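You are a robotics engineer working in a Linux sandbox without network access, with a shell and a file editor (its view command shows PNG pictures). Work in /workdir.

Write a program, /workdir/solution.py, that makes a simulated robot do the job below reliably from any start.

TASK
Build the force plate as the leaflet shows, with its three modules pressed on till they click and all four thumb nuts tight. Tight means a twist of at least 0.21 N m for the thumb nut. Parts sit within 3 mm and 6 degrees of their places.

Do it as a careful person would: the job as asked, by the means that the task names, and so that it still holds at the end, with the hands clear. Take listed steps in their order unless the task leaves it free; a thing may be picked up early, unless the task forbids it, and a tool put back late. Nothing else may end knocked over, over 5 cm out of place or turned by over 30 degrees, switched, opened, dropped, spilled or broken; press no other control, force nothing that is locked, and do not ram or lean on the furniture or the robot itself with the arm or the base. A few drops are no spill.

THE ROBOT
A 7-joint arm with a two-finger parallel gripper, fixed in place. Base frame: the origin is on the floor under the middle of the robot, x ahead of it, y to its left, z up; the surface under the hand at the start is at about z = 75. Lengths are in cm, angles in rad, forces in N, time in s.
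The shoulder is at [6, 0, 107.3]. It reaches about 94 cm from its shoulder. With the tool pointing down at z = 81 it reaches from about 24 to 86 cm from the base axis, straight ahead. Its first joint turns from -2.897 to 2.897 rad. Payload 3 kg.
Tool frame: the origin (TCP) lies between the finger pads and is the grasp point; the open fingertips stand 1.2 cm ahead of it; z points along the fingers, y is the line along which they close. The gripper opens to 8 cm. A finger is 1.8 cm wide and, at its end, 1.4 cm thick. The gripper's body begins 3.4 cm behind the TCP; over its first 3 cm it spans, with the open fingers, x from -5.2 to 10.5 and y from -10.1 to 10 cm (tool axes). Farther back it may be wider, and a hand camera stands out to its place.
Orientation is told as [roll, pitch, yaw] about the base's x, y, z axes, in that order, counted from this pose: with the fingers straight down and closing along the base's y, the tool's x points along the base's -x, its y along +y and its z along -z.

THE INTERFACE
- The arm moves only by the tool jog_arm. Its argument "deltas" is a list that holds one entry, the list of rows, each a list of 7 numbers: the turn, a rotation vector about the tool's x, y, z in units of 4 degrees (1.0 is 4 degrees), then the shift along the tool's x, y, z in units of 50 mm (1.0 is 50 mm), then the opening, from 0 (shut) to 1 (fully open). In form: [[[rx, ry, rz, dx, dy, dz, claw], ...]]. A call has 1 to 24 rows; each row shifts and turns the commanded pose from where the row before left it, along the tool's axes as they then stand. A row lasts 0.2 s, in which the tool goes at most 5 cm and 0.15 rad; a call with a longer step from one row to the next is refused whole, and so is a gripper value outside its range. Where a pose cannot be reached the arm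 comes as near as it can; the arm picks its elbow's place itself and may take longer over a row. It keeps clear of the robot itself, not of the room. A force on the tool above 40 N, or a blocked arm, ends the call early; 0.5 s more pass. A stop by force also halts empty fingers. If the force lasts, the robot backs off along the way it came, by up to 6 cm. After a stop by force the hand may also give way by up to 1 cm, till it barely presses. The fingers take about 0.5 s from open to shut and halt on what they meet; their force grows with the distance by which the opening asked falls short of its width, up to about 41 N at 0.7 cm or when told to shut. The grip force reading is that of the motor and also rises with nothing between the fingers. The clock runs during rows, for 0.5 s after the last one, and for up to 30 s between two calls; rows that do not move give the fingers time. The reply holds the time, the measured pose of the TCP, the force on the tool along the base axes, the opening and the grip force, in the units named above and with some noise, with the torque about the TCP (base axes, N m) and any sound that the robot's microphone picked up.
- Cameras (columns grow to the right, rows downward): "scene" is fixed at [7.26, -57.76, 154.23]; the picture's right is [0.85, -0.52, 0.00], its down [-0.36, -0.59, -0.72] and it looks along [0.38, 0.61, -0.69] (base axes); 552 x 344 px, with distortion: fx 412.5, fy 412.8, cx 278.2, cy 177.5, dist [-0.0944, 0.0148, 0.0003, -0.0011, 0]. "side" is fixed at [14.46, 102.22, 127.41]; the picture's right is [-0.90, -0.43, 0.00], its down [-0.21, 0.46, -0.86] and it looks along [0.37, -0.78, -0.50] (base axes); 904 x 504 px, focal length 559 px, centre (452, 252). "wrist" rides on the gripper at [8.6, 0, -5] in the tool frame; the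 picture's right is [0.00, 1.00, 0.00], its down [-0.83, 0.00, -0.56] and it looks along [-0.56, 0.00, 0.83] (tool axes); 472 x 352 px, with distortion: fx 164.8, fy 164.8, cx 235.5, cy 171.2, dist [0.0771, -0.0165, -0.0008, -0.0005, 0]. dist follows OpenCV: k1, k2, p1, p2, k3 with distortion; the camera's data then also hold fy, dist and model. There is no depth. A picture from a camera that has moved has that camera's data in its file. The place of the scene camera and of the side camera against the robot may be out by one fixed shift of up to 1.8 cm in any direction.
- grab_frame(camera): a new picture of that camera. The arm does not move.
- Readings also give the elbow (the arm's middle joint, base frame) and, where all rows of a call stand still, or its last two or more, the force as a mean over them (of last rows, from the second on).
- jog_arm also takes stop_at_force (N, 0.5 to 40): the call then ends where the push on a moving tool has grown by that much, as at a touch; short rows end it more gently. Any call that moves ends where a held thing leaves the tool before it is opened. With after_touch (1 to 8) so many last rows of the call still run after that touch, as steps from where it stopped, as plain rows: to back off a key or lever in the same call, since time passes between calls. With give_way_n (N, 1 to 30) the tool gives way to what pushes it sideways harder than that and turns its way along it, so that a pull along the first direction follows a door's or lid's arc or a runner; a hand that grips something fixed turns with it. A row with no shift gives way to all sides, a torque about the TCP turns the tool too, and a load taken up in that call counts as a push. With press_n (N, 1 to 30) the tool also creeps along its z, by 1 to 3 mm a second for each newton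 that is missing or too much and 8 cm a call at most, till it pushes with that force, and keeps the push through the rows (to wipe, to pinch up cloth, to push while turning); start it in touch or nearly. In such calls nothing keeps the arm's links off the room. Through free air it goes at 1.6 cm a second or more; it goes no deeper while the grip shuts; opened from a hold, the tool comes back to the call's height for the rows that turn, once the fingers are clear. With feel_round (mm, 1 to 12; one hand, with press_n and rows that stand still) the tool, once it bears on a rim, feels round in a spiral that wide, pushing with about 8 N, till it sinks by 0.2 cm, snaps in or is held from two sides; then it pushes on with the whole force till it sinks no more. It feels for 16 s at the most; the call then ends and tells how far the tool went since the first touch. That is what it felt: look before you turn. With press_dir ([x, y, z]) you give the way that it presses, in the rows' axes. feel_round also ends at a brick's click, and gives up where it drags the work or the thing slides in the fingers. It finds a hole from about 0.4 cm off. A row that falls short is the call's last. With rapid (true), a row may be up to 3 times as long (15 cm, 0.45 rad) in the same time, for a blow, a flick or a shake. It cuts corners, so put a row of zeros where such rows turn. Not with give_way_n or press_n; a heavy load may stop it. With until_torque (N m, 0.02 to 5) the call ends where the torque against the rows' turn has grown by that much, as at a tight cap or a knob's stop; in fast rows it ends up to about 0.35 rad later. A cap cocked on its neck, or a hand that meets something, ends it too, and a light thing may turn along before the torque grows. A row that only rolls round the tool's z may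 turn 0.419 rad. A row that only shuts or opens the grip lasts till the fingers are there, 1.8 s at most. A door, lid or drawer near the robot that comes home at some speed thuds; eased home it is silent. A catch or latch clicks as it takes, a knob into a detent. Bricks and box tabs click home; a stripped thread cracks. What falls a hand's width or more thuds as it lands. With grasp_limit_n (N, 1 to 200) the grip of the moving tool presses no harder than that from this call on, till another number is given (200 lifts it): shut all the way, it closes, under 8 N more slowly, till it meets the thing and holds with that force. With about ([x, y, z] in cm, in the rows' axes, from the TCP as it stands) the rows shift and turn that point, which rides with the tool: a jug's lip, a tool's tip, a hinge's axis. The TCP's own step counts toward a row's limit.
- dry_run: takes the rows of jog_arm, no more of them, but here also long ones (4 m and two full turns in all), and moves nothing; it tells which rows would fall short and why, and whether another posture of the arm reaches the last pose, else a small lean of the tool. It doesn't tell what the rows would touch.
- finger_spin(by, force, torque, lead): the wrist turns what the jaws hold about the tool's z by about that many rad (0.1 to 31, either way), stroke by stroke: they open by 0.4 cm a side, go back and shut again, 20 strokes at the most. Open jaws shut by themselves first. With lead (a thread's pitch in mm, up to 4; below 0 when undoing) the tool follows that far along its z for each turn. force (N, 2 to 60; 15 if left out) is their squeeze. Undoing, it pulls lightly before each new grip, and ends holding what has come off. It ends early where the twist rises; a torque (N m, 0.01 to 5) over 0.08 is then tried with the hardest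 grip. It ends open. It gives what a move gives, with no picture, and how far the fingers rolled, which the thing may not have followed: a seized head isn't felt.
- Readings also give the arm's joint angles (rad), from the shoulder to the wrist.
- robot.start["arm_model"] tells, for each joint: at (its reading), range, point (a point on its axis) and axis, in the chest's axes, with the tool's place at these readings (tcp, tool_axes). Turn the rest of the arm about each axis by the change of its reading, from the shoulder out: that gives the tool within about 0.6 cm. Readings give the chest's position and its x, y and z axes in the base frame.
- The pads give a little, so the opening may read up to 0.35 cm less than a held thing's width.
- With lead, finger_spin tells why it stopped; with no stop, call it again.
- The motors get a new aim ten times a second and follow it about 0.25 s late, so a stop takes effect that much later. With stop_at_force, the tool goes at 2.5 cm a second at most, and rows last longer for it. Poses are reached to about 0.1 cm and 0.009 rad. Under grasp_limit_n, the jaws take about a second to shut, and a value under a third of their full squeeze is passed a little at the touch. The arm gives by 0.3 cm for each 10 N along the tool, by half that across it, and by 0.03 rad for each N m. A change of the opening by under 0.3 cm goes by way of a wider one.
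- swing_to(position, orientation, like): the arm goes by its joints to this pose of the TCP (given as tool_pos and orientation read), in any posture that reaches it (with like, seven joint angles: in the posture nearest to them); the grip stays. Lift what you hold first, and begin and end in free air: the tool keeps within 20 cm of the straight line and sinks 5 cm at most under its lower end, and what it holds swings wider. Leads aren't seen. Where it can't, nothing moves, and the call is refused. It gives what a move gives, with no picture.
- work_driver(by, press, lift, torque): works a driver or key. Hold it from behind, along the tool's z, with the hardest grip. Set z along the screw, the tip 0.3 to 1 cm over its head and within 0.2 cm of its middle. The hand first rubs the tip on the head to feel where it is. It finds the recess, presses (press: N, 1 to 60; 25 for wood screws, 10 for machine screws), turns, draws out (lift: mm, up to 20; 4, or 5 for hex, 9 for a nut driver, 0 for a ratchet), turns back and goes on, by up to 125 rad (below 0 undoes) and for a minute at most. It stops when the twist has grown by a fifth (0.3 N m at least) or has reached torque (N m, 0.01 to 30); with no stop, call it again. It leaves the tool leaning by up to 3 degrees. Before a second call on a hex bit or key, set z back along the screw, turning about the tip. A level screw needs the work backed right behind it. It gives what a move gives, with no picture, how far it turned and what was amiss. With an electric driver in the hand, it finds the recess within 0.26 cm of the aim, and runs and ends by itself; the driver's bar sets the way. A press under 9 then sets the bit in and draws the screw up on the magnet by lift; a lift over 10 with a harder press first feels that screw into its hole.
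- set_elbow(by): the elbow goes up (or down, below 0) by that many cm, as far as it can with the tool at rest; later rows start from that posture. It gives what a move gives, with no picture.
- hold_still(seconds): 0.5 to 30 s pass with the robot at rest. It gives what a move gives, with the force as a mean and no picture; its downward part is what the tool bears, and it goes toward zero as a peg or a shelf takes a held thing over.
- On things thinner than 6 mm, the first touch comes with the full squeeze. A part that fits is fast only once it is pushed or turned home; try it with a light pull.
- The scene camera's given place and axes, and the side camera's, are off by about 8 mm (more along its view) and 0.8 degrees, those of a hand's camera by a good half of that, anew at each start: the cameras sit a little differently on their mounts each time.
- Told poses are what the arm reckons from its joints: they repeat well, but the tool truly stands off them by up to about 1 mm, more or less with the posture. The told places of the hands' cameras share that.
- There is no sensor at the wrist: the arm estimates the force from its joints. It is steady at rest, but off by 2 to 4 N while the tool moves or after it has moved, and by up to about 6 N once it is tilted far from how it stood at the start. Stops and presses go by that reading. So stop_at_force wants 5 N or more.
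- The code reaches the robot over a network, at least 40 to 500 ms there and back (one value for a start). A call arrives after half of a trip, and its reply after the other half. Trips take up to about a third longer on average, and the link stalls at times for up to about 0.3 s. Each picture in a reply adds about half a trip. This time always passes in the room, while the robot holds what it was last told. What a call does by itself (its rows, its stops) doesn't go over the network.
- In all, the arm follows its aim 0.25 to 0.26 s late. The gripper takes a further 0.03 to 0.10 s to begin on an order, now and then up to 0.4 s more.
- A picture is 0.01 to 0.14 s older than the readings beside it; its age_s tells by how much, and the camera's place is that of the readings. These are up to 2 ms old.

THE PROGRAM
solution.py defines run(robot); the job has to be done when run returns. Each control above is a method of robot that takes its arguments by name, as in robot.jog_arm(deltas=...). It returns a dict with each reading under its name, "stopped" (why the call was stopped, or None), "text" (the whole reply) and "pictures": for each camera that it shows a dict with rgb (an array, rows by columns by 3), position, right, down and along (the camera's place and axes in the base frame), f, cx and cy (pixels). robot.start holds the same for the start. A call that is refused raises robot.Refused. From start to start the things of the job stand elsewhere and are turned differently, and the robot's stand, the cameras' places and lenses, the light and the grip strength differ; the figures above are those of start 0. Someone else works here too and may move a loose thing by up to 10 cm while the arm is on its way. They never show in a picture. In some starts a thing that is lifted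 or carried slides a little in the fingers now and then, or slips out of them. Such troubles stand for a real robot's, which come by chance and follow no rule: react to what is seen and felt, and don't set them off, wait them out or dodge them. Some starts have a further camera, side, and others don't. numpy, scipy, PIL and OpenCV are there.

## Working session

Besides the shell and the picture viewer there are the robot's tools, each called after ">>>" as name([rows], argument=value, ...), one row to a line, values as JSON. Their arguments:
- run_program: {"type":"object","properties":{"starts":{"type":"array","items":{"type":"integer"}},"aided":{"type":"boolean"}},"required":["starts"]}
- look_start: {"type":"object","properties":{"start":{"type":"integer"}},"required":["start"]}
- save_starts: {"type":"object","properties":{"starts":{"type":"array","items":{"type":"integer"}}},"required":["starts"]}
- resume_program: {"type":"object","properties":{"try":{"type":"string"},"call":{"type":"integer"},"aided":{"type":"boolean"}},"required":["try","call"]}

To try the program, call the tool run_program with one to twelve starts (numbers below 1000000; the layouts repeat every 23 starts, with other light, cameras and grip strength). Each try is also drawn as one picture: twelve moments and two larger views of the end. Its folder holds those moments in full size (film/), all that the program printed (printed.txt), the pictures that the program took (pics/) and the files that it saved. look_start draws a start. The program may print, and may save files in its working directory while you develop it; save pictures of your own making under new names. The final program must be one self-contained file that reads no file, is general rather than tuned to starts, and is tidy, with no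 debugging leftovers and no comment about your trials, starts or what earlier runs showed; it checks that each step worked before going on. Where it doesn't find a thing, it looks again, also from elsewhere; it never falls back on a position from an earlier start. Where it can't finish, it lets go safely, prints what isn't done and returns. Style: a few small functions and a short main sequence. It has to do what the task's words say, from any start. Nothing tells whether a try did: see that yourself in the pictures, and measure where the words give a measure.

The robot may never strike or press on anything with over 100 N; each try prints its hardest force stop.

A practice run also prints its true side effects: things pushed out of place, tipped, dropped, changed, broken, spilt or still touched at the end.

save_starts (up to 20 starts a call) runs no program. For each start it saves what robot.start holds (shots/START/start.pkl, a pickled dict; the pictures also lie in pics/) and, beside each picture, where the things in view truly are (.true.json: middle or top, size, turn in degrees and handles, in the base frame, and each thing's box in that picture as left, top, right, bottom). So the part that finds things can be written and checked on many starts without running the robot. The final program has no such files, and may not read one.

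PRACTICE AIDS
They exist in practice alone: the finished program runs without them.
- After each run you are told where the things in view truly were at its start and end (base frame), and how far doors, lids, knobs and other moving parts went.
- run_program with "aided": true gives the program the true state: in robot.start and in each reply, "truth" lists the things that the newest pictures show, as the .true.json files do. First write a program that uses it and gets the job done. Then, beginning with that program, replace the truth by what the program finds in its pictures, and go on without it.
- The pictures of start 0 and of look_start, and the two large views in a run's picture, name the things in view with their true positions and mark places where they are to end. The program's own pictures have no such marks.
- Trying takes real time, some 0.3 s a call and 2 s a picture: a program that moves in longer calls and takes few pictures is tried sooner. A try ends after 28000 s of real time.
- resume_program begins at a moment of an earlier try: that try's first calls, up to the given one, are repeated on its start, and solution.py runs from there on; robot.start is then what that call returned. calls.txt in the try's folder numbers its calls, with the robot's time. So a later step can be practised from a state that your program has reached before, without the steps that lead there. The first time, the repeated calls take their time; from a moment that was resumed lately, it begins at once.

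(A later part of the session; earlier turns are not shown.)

```bash
cd /workdir && cat src/p1.py
```

```text
"""Build the force plate as its leaflet shows.

Lengths are in cm and angles in degrees. A pose is a 4 x 4 matrix in the robot's base frame;
the origin of a part is the middle of its underside.
"""
from contextlib import suppress
from dataclasses import dataclass
from functools import cached_property, lru_cache
from itertools import product, takewhile
from operator import itemgetter
from typing import NamedTuple

import cv2
import numpy as np
from numpy.linalg import inv, norm
from scipy.optimize import least_squares
from scipy.spatial.transform import Rotation

TABLE = 75.0
FIRST = itemgetter(0)


# ---------------------------------------------------------------- geometry

def shift(x=0.0, y=0.0, z=0.0):
    pose = np.eye(4)
    pose[:3, 3] = x, y, z
    return pose


def turn(x=0.0, y=0.0, z=0.0):
    pose = np.eye(4)
    pose[:3, :3] = cv2.Rodrigues(np.radians([float(x), y, z]))[0]
    return pose


def nudge(step):
    return shift(*step[:3]) @ turn(*step[3:])


def step_between(a, b):
    """The shift and the rotation vector that lead from pose a to pose b, in a's axes."""
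    pose = inv(a) @ b
    return np.r_[pose[:3, 3], Rotation.from_matrix(pose[:3, :3]).as_rotvec(degrees=True)]


def apply(pose, points):
    return np.asarray(points) @ pose[:3, :3].T + pose[:3, 3]


def heading(vector):
    return np.degrees(np.arctan2(vector[1], vector[0]))


def unit(vectors):
    return vectors / (norm(vectors, axis=-1, keepdims=True) + 1e-12)


def swing(a, b):
    """The shortest rotation vector that takes direction a to direction b."""
    axis = np.cross(a, b)
    return unit(axis) * heading((np.dot(a, b), norm(axis)))


class Prism:
    """A convex upright prism. One without height is a mark: the rim of a hole or socket."""

    def __init__(self, outline, bottom, top, smooth=False):
        self.smooth, self.mark, self.sides = smooth, top == bottom, len(outline)
        n, i = self.sides, np.arange(len(outline))
        j = (i + 1) % n
        outward = unit((outline[j] - outline) @ [[0, -1, 0], [1, 0, 0]])
        self.normals = np.vstack([outward, [0, 0, 1], [0, 0, -1]])
        self.offsets = np.r_[(outward[:, :2] * outline).sum(1), top, -bottom]
        self.corners = np.c_[np.tile(outline, (2, 1)), np.repeat([top, bottom], n)]
        self.edges = self.corners[np.r_[np.c_[i, j], np.c_[i, j] + n, np.c_[j, j + n]]]
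        self.edge_faces = np.c_[np.tile(i, 3), np.r_[np.repeat([n, n + 1], n), j]]

    def edges_facing(self, eye):
        front = (self.normals @ eye > self.offsets)[self.edge_faces]
        seen = front.any(1)
        if self.smooth:
            seen[2 * self.sides:] &= ~front[2 * self.sides:].all(1)
        if self.mark:
            seen[self.sides:] = False
            seen &= self.facing(eye) > 0
        return self.edges[seen]

    def facing(self, eye):
        """From -1 to 1: how squarely a mark faces the eye. Those at height 0 are on the underside."""
        middle = self.corners.mean(0)
        return unit(eye - middle)[2] * (1 if middle[2] else -1)

    def hides(self, eye, points, margin):
        slope = (points - eye) @ self.normals.T + 1e-12
        crossing = (self.offsets + margin - self.normals @ eye) / slope
        enter = np.where(slope < 0, crossing, 0).max(1, initial=0)
        leave = np.where(slope > 0, crossing, 1).min(1, initial=1)
        return (enter < leave) & (not self.mark)


def box(length, width, bottom, top, x=0.0, y=0.0):
    square = np.array([[1, 1], [-1, 1], [-1, -1], [1, -1]])
    return Prism(square * [length / 2, width / 2] + [x, y], bottom, top)


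def rod(width, bottom, top, x=0.0, y=0.0, sides=24):
    angles = (np.arange(sides) + 0.5) * 2 * np.pi / sides
    outline = np.c_[np.cos(angles), np.sin(angles)] * width / 2 + [x, y]
    return Prism(outline, bottom, top, smooth=True)


def hole(width, z, x=0.0, y=0.0):
    return rod(width, z, z, x, y, sides=12)


# ---------------------------------------------------------------- the kit

# Tests on the logarithms of brightness (v), red/green (r) and blue/green (b), less the table's.
COLOURS = {
    "table": lambda v, r, b: (v > -0.75) & (abs(r + 0.5 * b) < 0.025) & (b > -0.13) & (b < 0.06),
    "shade": lambda v, r, b: (v > -0.9) & (v < -0.17) & (abs(r + 0.5 * b) < 0.08) & (b > 0.2 * v - 0.08) & (b < 0.01),
    "paper": lambda v, r, b: (v > -0.25) & (r + 0.5 * b > 0.035) & (abs(r - 0.07) < 0.05) & (abs(b) < 0.07),
    "grey": lambda v, r, b: (v > -1.0) & (v < -0.1) & (r < -0.02) & (b > 0.1) & (b < 0.28),
    "blue": lambda v, r, b: (r < -0.05) & (b > 0.28),
    "green": lambda v, r, b: (v > -1.2) & (r < -0.2) & (b < 0.1),
    "orange": lambda v, r, b: (r + 0.2 * b > 0.19) & (b < -0.3),
    "yellow": lambda v, r, b: (r + 0.2 * b < 0.19) & (r > -0.1) & (r + 0.55 * b < -0.09),
    "wood": lambda v, r, b: (v > -1.1) & (abs(r + 0.55 * b) < 0.075) & (b < -0.11) & (b > -0.5),
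    "brown": lambda v, r, b: (v < -0.4) & (r > 0.1) & (r + 0.55 * b > 0.075) & (b > -0.35),
    "black": lambda v, r, b: ((v < -0.85) & (abs(r) < 0.14) & (abs(b - 0.05) < 0.22)
                              & ((b > 0.02) | (v < 0.62 * cv2.erode(v, np.ones((15, 15)))))),
    "white": lambda v, r, b: (v > -0.3) & (b + 0.6 * r > 0.042) & (abs(r) < 0.12) & (b > 0),
    "red": lambda v, r, b: (r > 0.4) & (b > -0.35),
    "steel": lambda v, r, b: (v > -1.2) & (r + 0.6 * b > 0.025) & (r > -0.045) & (b > -0.15),
}
# How tall a thing of each colour stands on the table.
HEIGHTS = {"steel": 2.2, "white": 2.6, "grey": 1.2, "brown": 1.2, "green": 1.8, "wood": 2.6,
           "yellow": 3.0, "orange": 3.0, "black": 3.7, "blue": 4.0, "table": 0.0, "shade": 0.0}

STUDS = list(product((-10.5, 10.5), (-4.2, 4.2)))
SENSOR_HOLES = [(-10.5, 0.0), (10.5, 0.0)]
PEG_HOLES = list(product((-3.6, 3.6), (-3.05, 3.05)))
FACES = (turn(), turn(y=90), turn(x=180), turn(x=90))
ON_TABLE = (2, 2, 0.03, 0.2, 0.2, 20)
ANY_WAY = (2, 2, 2, 10, 10, 20)


@dataclass(eq=False)
class Kind:
    name: str
    colour: str
    shape: list                 # prisms; the first one has the colour
    grips: tuple = ()           # (x, z, heading of the closing line, width), the best first
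    entry: float = 0.0          # how far it sinks once it has met its stud, hole or fence
    faces: tuple = FACES        # the ways it can come to rest, upright first
    play: tuple = ON_TABLE      # how freely it shifts and turns where it lies
    aslant: float = 51.0        # how far the fingers may lean against it as it is put in
    thread: float = 0.0         # how far above its seat it rests till it is screwed down
    round: bool = False
    slender: bool = False       # it may lie as well as stand
    clicks: bool = False

    def __post_init__(self):
        self.middle, self.size = self.shape[0].corners.mean(0), np.ptp(self.shape[0].corners, axis=0)
        self.corners = np.vstack([prism.corners for prism in self.shape])
        self.bounds = [(self.corners.min(0) + self.corners.max(0)) / 2], np.ptp([self.corners], axis=1) / 2
        self.rests = [shift(z=max(-self.lowest(face), 0)) @ face for face in self.faces[:4 - self.round]]
        self.perch = 0.2 + self.thread + 0.3 * self.clicks      # its greatest height when set on its seat
        self.spins = [turn(z=angle) for angle in range(0, 360, 15 if self.round else 180)]

    def lowest(self, pose):
        return apply(pose, self.corners)[:, 2].min()

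    def moved(self, pose, motion):
        """The pose after a motion about the part's middle, in the robot's axes."""
        middle = shift(*apply(pose, self.middle))
        return middle @ motion @ inv(middle) @ pose

    def settling(self, pose):
        """The rotation vector that takes the part onto its nearest face."""
        ups = [pose[:3, :3] @ (rest @ spin)[2, :3] for rest in self.rests for spin in self.spins]
        return swing(max(ups, key=itemgetter(2)), (0, 0, 1))


class Step(NamedTuple):
    kind: Kind
    host: Kind                  # what carries the part
    seat: np.ndarray            # its pose there


LEAFLET = Kind("leaflet", "paper", [box(30.2, 42, -0.2, 0, x=16.4)], faces=(turn(y=-60),))
BASE = Kind("base", "grey",
            [box(27, 19, 0.3, 1.2), box(3.32, 1.31, 1.2, 1.98, 0, 2),
             box(3.84, 1.06, 1.2, 1.98, -4.2, -7.4), box(1.86, 1.48, 1.2, 1.98, 4.2, -7.4)]
            + [rod(0.74, 1.2, 5.2, x, y + 2, sides=12) for x, y in STUDS])
AMPLIFIER = Kind("amplifier module", "green", [box(5, 3.6, 0, 1.8), box(3.4, 1.4, 0, 0)],
                 ((0, 1.5, 90, 3.6), (0, 1.5, 0, 5.0)), entry=0.8, clicks=True)
BATTERY = Kind("battery module", "orange", [box(5.2, 2.6, 0, 3), box(3.9, 1.15, 0, 0)],
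               ((0, 2.2, 0, 5.2), (0, 2.2, 90, 2.6)), entry=0.8, clicks=True)
RADIO = Kind("radio module", "white", [box(3.4, 2.6, 0, 2.6), box(1.95, 1.55, 0, 0)],
             ((0, 2.0, 0, 3.4), (0, 2.0, 90, 2.6)), entry=0.8, clicks=True)
RING = Kind("load ring", "steel", [rod(3.4, 0, 2.2), hole(0.85, 2.2), hole(0.85, 0)],
            ((0, 1.5, 0, 3.4),), entry=4.0, round=True)
DECK = Kind("deck plate", "blue",
            [box(25, 11.6, 0, 0.6)] + [box(1.2, 3, 0.6, 3.2, x) for x in (-6.35, 6.35)]
            + [hole(0.9, 0.6, x, y) for x, y in STUDS + SENSOR_HOLES + PEG_HOLES],
            ((-6.35, 2.1, 0, 1.2), (6.35, 2.1, 0, 1.2)), entry=1.8, faces=(shift(z=2.2),), play=ANY_WAY)
NUT = Kind("thumb nut", "yellow", [rod(2.96, 0.5, 1.6), rod(1.8, 0, 0.5), hole(0.85, 1.6), hole(0.85, 0)],
           ((0, 1.5, 0, 2.9),), entry=0.45, aslant=3, thread=0.78, round=True)
SENSOR = Kind("vibration sensor", "yellow", [rod(1.62, 1.65, 4.2), rod(1.9, 1.2, 1.65), rod(0.75, 0, 1.2)],
              ((0, 3.3, 0, 1.65),), entry=1.2, faces=(turn(), turn(y=93), turn(x=180)),
              aslant=100, round=True, slender=True)
PEG = Kind("fence peg", "black", [rod(1.38, 1.3, 3.62), rod(0.75, 0, 1.3)],
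           ((0, 2.9, 0, 1.35),), entry=1.3, aslant=100, round=True, slender=True)
BOARD = Kind("backing board", "brown", [box(11.2, 4.4, 0, 1.2)], ((0, 1.5, 90, 4.4),), entry=2.6)
PINE = Kind("pine test piece", "wood", [box(11.2, 4.4, 0, 4.4)], ((0, 3.2, 90, 4.4), (0, 4.5, 90, 4.4)), entry=1.4)

HOSTS = {BASE: np.eye(4), DECK: shift(0, 2, 3.4)}
THREAD_PITCH = 0.125
TIGHT = 0.21                    # N m

# The leaflet's steps, in their order.
STEPS = ([Step(AMPLIFIER, BASE, shift(0, 2, 1.2))]
         + [Step(RING, BASE, shift(x, y + 2, 1.2)) for x, y in STUDS]
         + [Step(DECK, BASE, HOSTS[DECK])]
         + [Step(NUT, DECK, shift(x, y, 0.6)) for x, y in STUDS]
         + [Step(SENSOR, DECK, shift(x, y, -0.6)) for x, y in SENSOR_HOLES]
         + [Step(PEG, DECK, shift(x, y, -0.7)) for x, y in PEG_HOLES]
         + [Step(BOARD, DECK, shift(z=0.6)), Step(PINE, DECK, shift(z=1.8))]
         + [Step(BATTERY, BASE, shift(-4.2, -7.4, 1.2)), Step(RADIO, BASE, shift(4.2, -7.4, 1.2))])


# ---------------------------------------------------------------- seeing

CAMERA = shift(8.63, 0, -5.09) @ turn(y=-34.2) @ turn(z=90)


def fingers(gap):
    """Prisms that cover the gripper in a picture, in the tool's frame."""
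    return [box(4.2, 20.2, -5, -3.3)] + [prism for side in (-1, 1)
            for prism in (box(2.1, 1.8, -0.9, 1.2, 0, side * (gap / 2 + 0.7)),
                          box(2.1, 1.8, -1.8, -0.6, 0, side * (gap / 2 + 1.4)),
                          box(2.4, 2.0, -4.0, -1.4, 0, side * (gap / 2 + 1.8)))]


@lru_cache(maxsize=None)
def pixel_rays(rows, columns, fx, fy, cx, cy, distortion):
    pixels = np.dstack(np.meshgrid(np.arange(columns) + 0.5, np.arange(rows) + 0.5))
    matrix = np.array([[fx, 0, cx], [0, fy, cy], [0, 0, 1]])
    flat = cv2.undistortPoints(pixels.reshape(-1, 1, 2), matrix, np.array(distortion))
    return np.dstack([flat.reshape(rows, columns, 2), np.ones((rows, columns))])


def grown(mask, pixels):
    return cv2.dilate(np.uint8(mask), np.ones((2 * pixels + 1,) * 2)) > 0


class View:
    """A picture of the wrist camera, with the poses of the camera and of the tool."""

    def __init__(self, picture, gap, correction, table_tone=None):
        self.told = shift(*picture["position"])
        axes = np.transpose([picture[axis] for axis in ("right", "down", "along")])
        self.told[:3, :3] = Rotation.from_matrix(axes).as_matrix()
        self.tool = self.told @ inv(CAMERA)
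        self.lens = (picture["f"], picture.get("fy", picture["f"]), picture["cx"], picture["cy"],
                     tuple(picture.get("dist", np.zeros(5))))
        self.rgb = np.float32(picture["rgb"])
        self.size = np.array(self.rgb.shape[1::-1])
        self.fingers = fingers(gap)
        self.table_tone = table_tone
        self.over_base = True       # where the picture may show the base
        self.correct(correction)

    def correct(self, correction):
        self.camera = self.told @ correction
        self.open = ~self.cover(self.fingers, self.tool)
        self.labels = {}

    def pixels(self, points):
        fx, fy, cx, cy, (k1, k2, p1, p2, _) = self.lens
        local = (points - self.camera[:3, 3]) @ self.camera[:3, :3]
        x, y = local[:, :2].T / np.maximum(local[:, 2], 0.1)
        r = np.minimum(x * x + y * y, 4)
        gain = 1 + k1 * r + k2 * r * r
        return np.transpose([(x * gain + 2 * p1 * x * y + p2 * (r + 2 * x * x)) * fx + cx - 0.5,
                             (y * gain + 2 * p2 * x * y + p1 * (r + 2 * y * y)) * fy + cy - 0.5])

    @cached_property
    def slopes(self):
        """For each pixel, how far its ray runs while it sinks by 1 cm."""
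        rays = pixel_rays(*self.rgb.shape[:2], *self.lens) @ self.camera[:3, :3].T
        return np.float32(rays / np.maximum(-rays[..., 2:], 1e-3))

    def ground(self, where, z):
        """The points at height z that the pixels show."""
        return self.camera[:3, 3] + self.slopes[where] * np.expand_dims(self.camera[2, 3] - z, -1)

    def outline(self, prism, pose):
        return cv2.convexHull(np.float32(self.pixels(apply(pose, prism.corners))).clip(-2000, 2000))[:, 0]

    def cover(self, shape, pose):
        mask = np.zeros(self.rgb.shape[:2], np.uint8)
        for prism in shape:
            cv2.fillConvexPoly(mask, np.int32(self.outline(prism, pose).round()), 1)
        return mask > 0

    @cached_property
    def tones(self):
        """Brightness and hue of each pixel against the table around it."""
        log = np.log(cv2.GaussianBlur(self.rgb, (0, 0), 0.7) + 8)
        tone = log @ np.float32([[0, 1, 0], [1, -1, -1], [0, 0, 1]])
        plain = cv2.morphologyEx(log, cv2.MORPH_GRADIENT, np.ones((5, 5))).max(2) < 0.08
        plain &= self.open & (norm(self.slopes, axis=2) < 2.2)
        if self.table_tone is None:
            bright = tone[..., 0] > np.percentile(tone[plain][:, 0], 95) - 0.25
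            self.table_tone = np.median(tone[plain & bright], axis=0)
        table = self.table_tone
        for tolerance in ((0.45, 0.03, 0.06), (0.15, 0.02, 0.04)):
            weight = plain & (abs(tone - table) < tolerance).all(2)
            usual = np.median(tone[weight], axis=0) if weight.sum() > 500 else self.table_tone
            sums = cv2.blur(cv2.blur(np.dstack([tone, weight]) * weight[..., None], (71, 71)), (71, 71))
            table = (sums[..., :3] + 0.01 * usual) / (sums[..., 3:] + 0.01)
        return cv2.split(np.float32(tone - table))

    def shows(self, colour):
        mask = COLOURS[colour](*self.tones) & self.open
        if colour == "steel":
            mask = self.shows("red") | (mask | self.shows("grey")) & ~self.bare_base
        return mask

    @cached_property
    def bare_base(self):
        """Where the base shows. Steel is brighter than it, or less blue."""
        plate = self.shows("grey") & self.over_base
        if not plate.any():
            return plate
        v, r, b = (tone - np.median(tone[plate]) for tone in self.tones)
        return self.over_base & (v > -0.5) & (v < 0.23) & (abs(r) < 0.1) & (b > np.minimum(0.15 * v, 0) - 0.06)

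    def label(self, colour):
        """Per pixel: 0 hidden, 1 something else, 2 a surface that parts lie on, 3 this colour."""
        if colour not in self.labels:
            own = cv2.medianBlur(np.uint8(self.shows(colour)), 3)
            backdrop = self.shows("table") | self.shows("grey") | self.shows("blue") | self.bare_base
            self.labels[colour] = np.uint8(np.where(own, 3, 1 + backdrop) * self.open)
        return self.labels[colour]


def overlap(view, kind, pose):
    """From 0 to 1: how well the part's outline matches a patch of its colour."""
    if (apply(inv(view.camera) @ pose, kind.shape[0].corners)[:, 2] < 2).any():
        return 0.0
    outline = view.outline(kind.shape[0], pose)
    area = cv2.contourArea(outline)
    rim = int(np.clip(0.3 * area ** 0.5, 2, 12))
    low, high = np.int32(np.clip([outline.min(0) - rim, outline.max(0) + rim + 2], 0, view.size))
    if (high <= low).any():
        return 0.0
    zone = np.zeros((high - low)[::-1], np.uint8)
    spokes = outline - (outline.min(0) + outline.max(0)) / 2
    polygon = np.int32((outline - 0.5 * spokes / norm(spokes, axis=1, keepdims=True) - low) * 16)
    cv2.polylines(zone, [polygon], True, 4, 2 * rim, shift=4)
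    cv2.fillConvexPoly(zone, polygon, 8, shift=4)
    zone += view.label(kind.colour)[low[1]:high[1], low[0]:high[0]]
    _, around, inside = np.bincount(zone.ravel(), minlength=12).reshape(3, 4)
    match = inside[3] / (max(inside[1:].sum(), 0.6 * area) + around[3] + 1)
    return match * min(1.0, around[2] / (0.4 * around[1:].sum() + 1))


def climb(score, pose, kind, play=None):
    """Shift and turn a part, in ever smaller steps, while its score rises: (score, pose)."""
    stride = np.r_[[kind.size.max() / 6] * 3, 8, 8, 8] * (np.array(play or kind.play) > 1)
    if kind.round and abs(pose[2, 2]) > 0.9:
        stride[5] = 0
    steps = [sign * step for step in np.diag(stride) if step.any() for sign in (1, -1)]
    best = score(pose)
    for scale in 0.5 ** np.arange(6 if kind.size.max() > 20 else 4):
        improved = True
        while improved:
            improved = False
            for step in steps:
                trial = kind.moved(pose, nudge(step * scale))
                value = score(trial)
                if value > best:
                    best, pose, improved = value, trial, True
    return best, pose


def spot(view, kind, radius=80, floor=lambda point: TABLE, fallen=False):
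    """Rough (score, pose) for each patch of colour that could be a part of this kind."""
    found = []
    own = np.uint8(view.label(kind.colour) == 3)
    for contour in cv2.findContours(own, cv2.RETR_EXTERNAL, cv2.CHAIN_APPROX_SIMPLE)[0]:
        if cv2.contourArea(contour) < 2 * np.sort(kind.size)[1:].prod():
            continue
        patch = cv2.drawContours(np.zeros_like(own), [contour], 0, 1, -1)
        depth = cv2.distanceTransform(np.pad(patch, 1), cv2.DIST_L2, 3)[1:-1, 1:-1]
        core = depth > 0.8 * depth.max()
        for rest in kind.rests if fallen else kind.rests[:1 + kind.slender]:
            middle = apply(rest, kind.middle)
            z = floor(view.ground(core, TABLE + 2).mean(0))
            point = np.median(view.ground(core, z + middle[2]), axis=0)
            if norm((point - view.camera[:3, 3])[:2]) > radius:
                continue
            yaws = range(0, 360, 20) if abs(rest[2, 2]) < 0.9 else [0] if kind.round else range(0, 180, 20)
            trials = [shift(*point) @ turn(z=yaw) @ shift(*-middle) @ rest for yaw in yaws]
            scores = [overlap(view, kind, trial) for trial in trials]
            if max(scores) > 0.15:
                found.append(climb(lambda pose: overlap(view, kind, pose), trials[np.argmax(scores)], kind))
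    return sorted(found, key=FIRST, reverse=True)


def edge_points(view, shape, pose, others):
    """Points on the edges that the camera can see, in the part's frame, and their directions."""
    eye = apply(inv(pose), view.camera[:3, 3])
    start, end = np.vstack([prism.edges_facing(eye) for prism in shape]).transpose(1, 0, 2)
    lengths = norm(view.pixels(apply(pose, start)) - view.pixels(apply(pose, end)), axis=1)
    counts = np.int32(np.clip(lengths / 2.5, 1, 60))
    along = np.repeat(end - start, counts, axis=0)
    share = np.concatenate([(np.arange(count) + 0.5) / count for count in counts])
    points = np.repeat(start, counts, axis=0) + along * share[:, None]
    pixels = view.pixels(apply(pose, points))
    seen = (pixels > 5).all(1) & (pixels < view.size - (6, 18)).all(1)
    blinds = [(shape, pose, -0.03), (view.fingers, view.tool, 0)]
    for prisms, place, margin in blinds + [(kind.shape, place, 0.2) for kind, place in others]:
        local = inv(place) @ pose
        for prism in prisms:
            seen &= ~prism.hides(apply(local, eye), apply(local, points), margin)
    return points[seen], along[seen]


def find_edges(view, shape, pose, others, reach):
    """Search the picture across each edge point: (points, pixels found, normals, weights)."""
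    points, along = edge_points(view, shape, pose, others)
    pixels = view.pixels(apply(pose, points))
    tangent = unit(view.pixels(apply(pose, points + 1e-3 * along)) - pixels)
    normal = tangent @ [[0, 1], [-1, 0]]
    across, beside = (abs(axis @ pixels.T - (axis * pixels).sum(1)[:, None]) for axis in (normal, tangent))
    alone = ~((across < 3) & (beside < 1.5) & (across > 0.5 * beside + 0.2)).any(1)
    points, pixels, tangent, normal = points[alone], pixels[alone], tangent[alone], normal[alone]
    if not len(points):
        return points, pixels, normal, np.zeros(0)
    offsets = np.arange(-reach - 1, reach + 1.01, 0.25)
    lines = pixels[:, None] + offsets[:, None] * normal[:, None]
    profile = np.mean([cv2.remap(view.rgb, np.float32(lines + k * tangent[:, None]), None, cv2.INTER_CUBIC)
                       for k in (-0.9, 0, 0.9)], axis=0).clip(4) ** 1.5
    change = profile[:, 6:] - profile[:, :-6]
    contrast = norm(1.8 * change - 0.8 * change.mean(2, keepdims=True), axis=2)
    contrast *= 5.3 / profile.mean((1, 2))[:, None] ** (2 / 3)
    before, here, after, offsets = contrast[:, :-2], contrast[:, 1:-1], contrast[:, 2:], offsets[4:-4]
    peaks = here * ((here > before) & (here >= after) & (here > 8))
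    best = np.arange(len(points)), (peaks * np.exp(-0.5 * (offsets / reach) ** 2)).argmax(1)
    fine = ((before - after)[best] / ((before - 2 * here + after)[best] - 1e-6)).clip(-1, 1) / 8
    return points, pixels + normal * (offsets[best[1]] + fine)[:, None], normal, np.minimum(peaks[best] / 30, 1)


def misses(view, pose, edges):
    points, pixels, normal, _ = edges
    return ((view.pixels(apply(pose, points)) - pixels) * normal).sum(1)


def fit(views, kind, pose, play, axes=np.eye(4), others=(), reaches=(6, 4, 2.5, 2)):
    """Lay the part's edges on those in the pictures: (share of the edges that match, pose).

    play tells how far it may shift along and turn about each of the given axes.
    """
    pivot = axes.copy()
    pivot[:3, 3] = apply(pose, kind.middle)
    rest, x = inv(pivot) @ pose, np.zeros(6)

    def placed(x):
        return pivot @ nudge(x * play) @ rest

    def errors(x):
        return np.concatenate([0.5 * x] + [misses(view, placed(x), found) * found[3] for view, found in edges])

    for reach in reaches:
        edges = [(view, find_edges(view, kind.shape, placed(x), others, reach)) for view in views]
        x = least_squares(errors, x, loss="soft_l1", f_scale=reach / 5, max_nfev=15).x
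    hits = np.concatenate([(abs(misses(view, placed(x), found)) < 1) & (found[3] > 0) for view, found in edges])
    return hits.sum() / (len(hits) + 3), placed(x)


def refit(views, kind, pose, play, others=()):
    """Like fit, for a part that may be a centimetre or two from the given pose."""
    return max((fit(views, kind, pose, play, others=others, reaches=reaches)
                for reaches in ((5, 3, 2), (20, 12, 7, 4, 2))), key=FIRST)


def hollows(views, kind, pose):
    """From 0 to 1, for each hole or socket in sight: how clearly it is darker than its surroundings."""
    found = []
    for mark in (prism for prism in kind.shape if prism.mark and kind is not DECK):
        facing, view = max(((mark.facing(apply(inv(pose), view.camera[:3, 3])), view) for view in views), key=FIRST)
        if facing > 0.4:
            rims = mark.corners * (0.3, 0.3, 1), mark.corners + 0.5 * unit(mark.corners * (1, 1, 0))
            pixels = np.float32([view.pixels(apply(pose, rim)) for rim in rims])
            inner, outer = np.median(cv2.remap(view.rgb, pixels, None, cv2.INTER_LINEAR).mean(2), axis=1) + 1
            found.append(np.clip(2.2 * (1 - inner / outer), 0, 1))
    return found


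def drilled(view, kind, pose):
    """Whether there are dark holes within the outline, as in the wooden rack."""
    inside = cv2.erode(np.uint8(view.cover(kind.shape, pose) & view.open), np.ones((13, 13)))
    dark = cv2.morphologyEx(view.tones[0], cv2.MORPH_BLACKHAT, np.ones((13, 13))) > 0.7
    return (dark & inside).sum() > 0.005 * inside.sum()


def recognise(view, kind, radius, floor, fallen):
    """(score, pose) for the parts of this kind in a view, judged by their colour and their edges."""
    found = []
    for score, rough in spot(view, kind, radius, floor, fallen)[:20 if fallen else 10]:
        for half in (0, 180) if abs(rough[2, 2]) < 0.5 else (0,):
            edges, pose = fit([view], kind, kind.moved(rough, turn(z=half)), kind.play,
                              reaches=(8, 5, 3, 2) if kind is DECK else (3, 2))
            for darkness in hollows([view], kind, pose):
                edges = (edges + 2 * darkness) / 3
            if kind is PINE and drilled(view, kind, pose):
                edges /= 4
            found.append((edges * (score + overlap(view, kind, pose)) / 2, pose))
    found.sort(key=FIRST, reverse=True)
    middles = [apply(pose, kind.middle) for _, pose in found]
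    return [item for k, item in enumerate(found) if all(norm((middles[k] - other)[:2]) > 1.8 for other in middles[:k])]


def study(views, kind, guess, floor):
    """(score, pose) of a part that may lie or lean any way, from views all round it."""
    def silhouette(pose):
        return np.mean([overlap(view, kind, pose) for view in views])

    def likelihood(edges, pose):
        handy = pose[:3, 2] @ unit((0, 0, 3 * TABLE) - pose[:3, 3])
        odd = np.interp(kind.lowest(pose) - floor, (-0.6, 0, 0.6), (10, 0, 5)) + (norm(kind.settling(pose)) > 8)
        return silhouette(pose) + edges + 0.5 * np.mean(hollows(views, kind, pose) or 0.5) + 0.04 * (handy - odd)

    def fitted(rough, roll):
        edges, pose = fit(views, kind, rough @ centre @ turn(x=roll) @ inv(centre), ANY_WAY)
        return edges, pose @ turn(z=heading(-pose[2]) * kind.round)

    centre, middle = shift(*kind.middle), shift(*apply(climb(silhouette, guess, kind, ANY_WAY)[1], kind.middle))
    trials = sorted((middle @ turn(z=yaw) @ turn(y=pitch) @ turn(x=roll) @ inv(centre)
                     for yaw, pitch, roll in product(range(0, 360, 30), (0, 45, 90), (0, 45, 90))), key=silhouette)
    roughs = sorted((climb(silhouette, trial, kind, ANY_WAY) for trial in trials[:-30:-3]), key=FIRST)[-3:]
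    rolls = (0,) if kind is DECK else (0, 90, 180, 270)
    edges, pose = max((fitted(rough, roll) for _, rough in roughs + [(0, guess)] for roll in rolls),
                      key=lambda item: likelihood(*item))
    level = norm(kind.settling(pose)) < 8 and kind.size.max() < 10
    possible = kind.lowest(pose) > floor - 1.4
    return edges * silhouette(pose) * possible, kind.moved(pose, turn(*kind.settling(pose) * level))


def right_way_round(views, base):
    def agreement(pose):
        return sum(fit([view], BASE, pose, [1] * 5 + [3], reaches=(12, 8, 5, 3))[0] for view in views)

    return max((base, base @ turn(z=180)), key=agreement)


def calibrate(views, base):
    """Find how the camera truly sits on the hand from views of the base: (correction, base)."""
    play = np.array([0.5, 0.5, 0.5, 0.5, 0.5, 0.5, 2, 2, 10])

    def placed(x):
        step = x * play
        for view in views:
            view.camera = view.told @ nudge(step[:6])
        return base @ shift(*step[6:8]) @ turn(z=step[8])

    def errors(x):
        pose = placed(x)
        return np.concatenate([0.5 * x] + [misses(view, pose, found) * found[3] for view, found in edges])

    x = np.zeros(9)
    for reach in (3, 2):
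        pose, edges = placed(x), []
        for view in views:
            rough = climb(lambda trial: overlap(view, BASE, trial), pose, BASE)[1]
            close = fit([view], BASE, rough, [1] * 5 + [3], reaches=(12, 8, 5, 3))[1]
            edges.append((view, find_edges(view, BASE.shape, close, (), reach)))
        x = least_squares(errors, x, loss="soft_l1", f_scale=reach / 5).x
    return nudge((x * play)[:6]), placed(x)


def find_leaflet(views, near):
    """(score, pose) of the leaflet, which leans back from the robot somewhere on the table."""
    def votes(view):
        paper = cv2.medianBlur(np.uint8(view.shows("paper")), 3)
        sheet = cv2.morphologyEx(paper, cv2.MORPH_CLOSE, np.ones((25, 25)))
        ink = cv2.morphologyEx(view.tones[0], cv2.MORPH_BLACKHAT, np.ones((9, 9))) * sheet > 0.15
        printed = sheet & grown(ink, 8)
        return (1.5 * printed - 0.5 - 0.5 * view.shows("table")) * view.open

    def score(pose):
        return sum(vote[view.cover(LEAFLET.shape, pose)].sum() for view, vote in voters)

    voters = [(view, votes(view)) for view in views]
    trials = [turn(z=heading(near) + side) @ shift(distance, 0, TABLE) @ turn(z=yaw) @ LEAFLET.rests[0]
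              for side, distance, yaw in product(range(-48, 49, 8), range(55, 110, 8), (-25, 0, 25))]
    trials.sort(key=score, reverse=True)
    return max((climb(score, trial, LEAFLET) for trial in trials[:6]), key=FIRST)
```

```bash
cd /workdir && cat src/p2.py
```

```text
# ---------------------------------------------------------------- planning

SHOULDER = np.array([6.0, 0.0, 107.3])
DOWN = turn(y=180)
CRUISE = TABLE + 14             # here the tool and its load pass over everything but the leaflet
SKYLINE = TABLE + 7.1           # only the leaflet and the test piece, once in place, stand higher
LEANS = range(-30, 51, 10)      # how far the hand can lean over the table, about its closing line
TWISTS = (-90, 180)             # the easy range of the hand's heading against the arm's
DETOUR = 8                      # the cost of setting a part down to take it anew
BARRED = 1000                   # the cost of a pose that must not be taken


def to_polar(tool):
    """Azimuth, radius and height about the shoulder, twist, and two angles of lean."""
    spoke = tool[:2, 3] - SHOULDER[:2]
    local = turn(z=-heading(spoke)) @ tool
    lean = swing((0, 0, -1), local[:3, 2])
    twist = heading(-(turn(*-lean) @ local)[:, 0])
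    return np.array([heading(spoke), norm(spoke), tool[2, 3], (twist + 135) % 360 - 135, *lean[:2]])


def from_polar(azimuth, radius, z, twist=0.0, lean_x=0.0, lean_y=0.0):
    place = shift(*SHOULDER[:2]) @ turn(z=azimuth) @ shift(radius, 0, z)
    return place @ turn(lean_x, lean_y) @ turn(z=twist) @ DOWN


@lru_cache(maxsize=None)
def hand_boxes(gap):
    """Centres and half sizes of boxes round the fingers (the first six), gripper, camera and wrist."""
    spans = [((-0.9, side * gap / 2, back), (0.9, side * (gap / 2 + thickness), front))
             for back, front, thickness in ((-0.6, 1.2, 1.4), (-1.5, -0.6, 2.0), (-3.4, -1.5, 2.6))
             for side in (-1, 1)]
    spans += [((-2.1, -10.1, -6), (2.1, 10.1, -3.4)), ((-3.1, -10.3, -10), (3.1, 10.3, -6)),
              ((-5.3, -1.7, -7.8), (-2, 1.7, -4.4)), ((7.4, -1.8, -7), (10.3, 1.8, -4.6)),
              ((2, -1.8, -10.5), (11, 1.8, -6)), ((-4.6, -4.6, -16), (4.6, 4.6, -10)),
              ((-6.5, -6.5, -29), (6.5, 6.5, -15))]
    return np.mean(spans, axis=1), np.ptp(spans, axis=1) / 2


def distances(points, pose, boxes):
    """How far each point is from the nearest of the boxes; below zero if it is inside."""
    beyond = abs(apply(inv(pose), points)[:, None] - boxes[0]) - boxes[1]
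    return (norm(beyond.clip(0), axis=2) + beyond.max(2).clip(None, 0)).min(1)


def lows(pose, boxes):
    """The height of each box's lowest corner."""
    return apply(pose, boxes[0])[:, 2] - boxes[1] @ abs(pose[2, :3])


def tip_height(tool, opening):
    return tool[2, 3] - abs(tool[2, :3]) @ (0.9, opening / 2 + 1, 1.2)


def crowding(clutter, tool, opening):
    """The cost of bringing the hand down to this pose among loose things."""
    room = np.min([distances(clutter, shift(z=z) @ tool, hand_boxes(opening)) for z in (0, 1.5)], axis=0)
    lack = np.sort((0.7 - room).clip(0) ** 2)
    return lack.sum() + 8 * lack[-4:].sum()


def strain(tool):
    """The cost of a pose that stretches or folds the arm, or winds the wrist up."""
    line = apply(tool, (0, 0, -20.7)) - SHOULDER
    along = line @ tool[:3, 2]
    wrist = along, np.sqrt(line @ line - along ** 2) - 8.8
    stretch, wound = norm(wrist), abs(to_polar(tool)[3] - np.mean(TWISTS))
    if not 21 < stretch < 71.6 or wound > 162:
        return BARRED
    bend = heading(wrist) - 12 - np.degrees(np.arccos((stretch ** 2 + 39.3 ** 2 - 32.7 ** 2) / (78.6 * stretch)))
    return (0.3 * max(stretch - 68, 0) ** 2 + 0.1 * max(28 - stretch, 0) ** 2
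            + 0.005 * max(5 - bend, 0) ** 2 + (wound / 140) ** 6 + BARRED * (bend < -28))


def surface(shape, pose):
    """Points on the tops of the prisms, at most about 1 cm apart."""
    points = []
    for prism in (prism for prism in shape if not prism.mark):
        if prism.smooth:
            points.append(prism.corners[:prism.sides:2])
        else:
            low, high = prism.corners.min(0), prism.corners.max(0)
            xs, ys = (np.linspace(low[k], high[k], int(high[k] - low[k]) + 2) for k in (0, 1))
            points.append(list(product(xs, ys, [high[2]])))
    return apply(pose, np.vstack(points))


@dataclass
class Grasp:
    kind: Kind
    tool: np.ndarray            # where the tool takes the part
    held: np.ndarray            # the part's pose in the tool's frame
    width: float
    opening: float
    cost: float


def closing_lines(kind, pose):
    """(cost, point, direction, width) for each way of closing the fingers on a part at this pose."""
    if pose[2, 2] > 0.9:
        return [(0.3 * rank, apply(pose, (x, 0, z)), (pose @ spin @ turn(z=line))[:3, 0], width)
                for rank, (x, z, line, width) in enumerate(kind.grips) for spin in kind.spins]
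    point = apply(pose, (0, 0, kind.grips[0][1]) if kind.slender else kind.middle)
    return [(0, point, sign * pose[:3, axis], kind.size[axis]) for axis in ([1] if kind.round else range(3))
            for sign in (1, -1) if abs(pose[2, axis]) < 0.6 and kind.size[axis] < 6]


def grasps(kind, pose, floor):
    """The ways to take a part that rests at this pose on a surface of this height, plainest first.

    A lean about the closing line stays in the grip. A skew across it, or a place to one side
    of the part, is taken up by the part as the fingers shut.
    """
    def cost(line, lean, skew, room, side):
        return line[0] + 0.08 * abs(lean) + 0.8 * abs(skew) + 1.5 * (1.6 - room) + 6 * abs(side)

    sides = (0,) if kind.slender and pose[2, 2] > 0.9 else (0, -1, 1)
    styles = product(closing_lines(kind, pose), LEANS, range(-24, 25, 4), (1.6, 0.8), sides)
    for style in sorted(styles, key=lambda style: cost(*style)):
        (_, point, line, width), lean, skew, room, side = style
        tool, across = shift(*point), unit(np.cross(line, (0, 0, -1)))
        tool[:3, :3] = np.transpose([across, line, np.cross(across, line)]) @ turn(y=lean)[:3, :3]
        needed = width + room + 0.04 * abs(skew)
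        aslant, opening = tool @ shift(y=side * (8 - needed) / 2) @ turn(x=skew), 8.0 if side else needed
        lift = shift(z=max(floor + 0.3 - tip_height(aslant, opening), 0))
        if lift[2, 3] < (0.9 if pose[2, 2] > 0.9 else 1.3):
            yield Grasp(kind, lift @ aslant, inv(lift @ tool) @ pose, width, opening, cost(*style))


def route(start, goal, height, widest):
    """Tool poses up to a height, round the shoulder within a radius, and down to the goal."""
    first, last = to_polar(start), to_polar(goal)
    stops = np.array([first, first, first, last, last, last])
    stops[1:5, 2] = stops[1:5, 2].clip(height)
    stops[2:4, 1] = stops[2:4, 1].clip(None, widest)
    poses = []
    for a, b in zip(stops, stops[1:]):
        azimuth, radius, z, twist, *lean = b - a
        length = norm([np.radians(azimuth) * max(a[1], b[1]), radius, z])
        count = int(np.ceil(max(length / 4, norm([azimuth + twist, *lean]) / 7.5) - 0.05))
        poses += [from_polar(*state) for state in np.linspace(a, b, count + 1)[1:]]
    return poses[:-1] + [goal]


# ---------------------------------------------------------------- moving

class Setback(Exception):
    """A step went wrong and may be tried again."""


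class Moved(Setback):
    """Somebody has moved the part."""


class Missing(Exception):
    """A part is nowhere to be seen."""


class Arm:
    def __init__(self, robot):
        self.robot = robot
        self.reading = robot.start
        self.aim = self.tool        # the commanded pose, about which the tool hunts a little
        self.opening = 8.0
        self.load = None            # the grasp of what is in the hand
        self.sounds = ""

    @property
    def tool(self):
        rotation = Rotation.from_euler("xyz", self.reading["orientation"]).as_rotvec(degrees=True)
        return shift(*self.reading["tool_pos"]) @ turn(*rotation) @ DOWN

    @property
    def gap(self):
        return self.reading["finger_gap"]

    @property
    def twist(self):
        return to_polar(self.aim)[3]

    @property
    def other_twist(self):
        return self.twist + (90 if self.twist < np.mean(TWISTS) else -90)

    def rows(self, steps):
        return [[[float(value) for value in (*step[3:] / 4, *step[:3] / 5, self.opening / 8)] for step in steps]]

    def jog(self, steps, **options):
        """Run steps in the tool's axes; tell why they were stopped, if they were."""
        for first in range(0, len(steps), 24):
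            self.reading = self.robot.jog_arm(deltas=self.rows(steps[first:first + 24]), **options)
            self.sounds += str(self.reading.get("heard", ""))
            for step in steps[first:first + 24]:
                self.aim = self.aim @ nudge(step)
            error, stopped = step_between(self.aim, self.tool), self.reading["stopped"]
            astray = stopped or norm(error[:3]) > 0.25 or norm(error[3:]) > 1.5
            self.aim = self.tool if astray else self.aim @ nudge(0.25 * error)
            if self.load and (self.gap < self.load.width - 0.55 or "left the tool" in str(stopped)):
                self.load = None
                raise Setback("it slipped out of the fingers")
            if stopped:
                break
        return stopped

    def follow(self, poses, speed=24.0, **options):
        steps, start = [], self.aim
        for goal in poses:
            whole = step_between(start, goal)
            count = int(max(norm(whole[:3]) / (0.2 * speed), norm(whole[3:]) / 8.4)) + 1
            steps += [step_between(nudge(whole * k / count), nudge(whole * (k + 1) / count)) for k in range(count)]
            start = goal
        return self.jog(steps, **options)

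    def can_follow(self, poses):
        poses = [self.aim] + poses[::-(len(poses) // 24 + 1)][::-1]
        steps = [step_between(a, b) for a, b in zip(poses, poses[1:])]
        return "would fall short" not in self.robot.dry_run(deltas=self.rows(steps))

    def rise(self, height, speed=10):
        self.follow([shift(z=height) @ self.aim], speed)

    def lower(self, goal, force, speed=2.5):
        """Go down to the goal unless something is in the way; how far it stayed short."""
        self.follow([goal], speed, stop_at_force=force)
        return self.tool[2, 3] - goal[2, 3]

    def set_opening(self, opening):
        self.opening = min(opening, 8.0)
        self.jog(np.zeros((1, 6)))

    def release(self):
        self.load = None
        self.set_opening(self.gap + 0.9)
        self.rise(5)

    def press(self, force, steps=np.zeros((4, 6)), **options):
        """Push straight down with this force, then take the push off; the tool's height at its deepest."""
        self.jog(steps, press_n=force, press_dir=(-self.tool[2, :3]).tolist(), **options)
        deepest = self.tool
        if not self.reading["stopped"]:
            self.rise(0.03 * force)
        self.aim[2, 3] = deepest[2, 3]
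        return deepest[2, 3]

    def twist_to(self, twist, sink=0.0, stride=23.5, **options):
        """Roll about the tool's own axis, sinking by so much for each full turn."""
        angle = self.twist - twist
        count = int(abs(angle) / stride) + 1
        return self.jog(np.tile([0, 0, sink * angle / 360, 0, 0, angle], (count, 1)) / count, **options)
```

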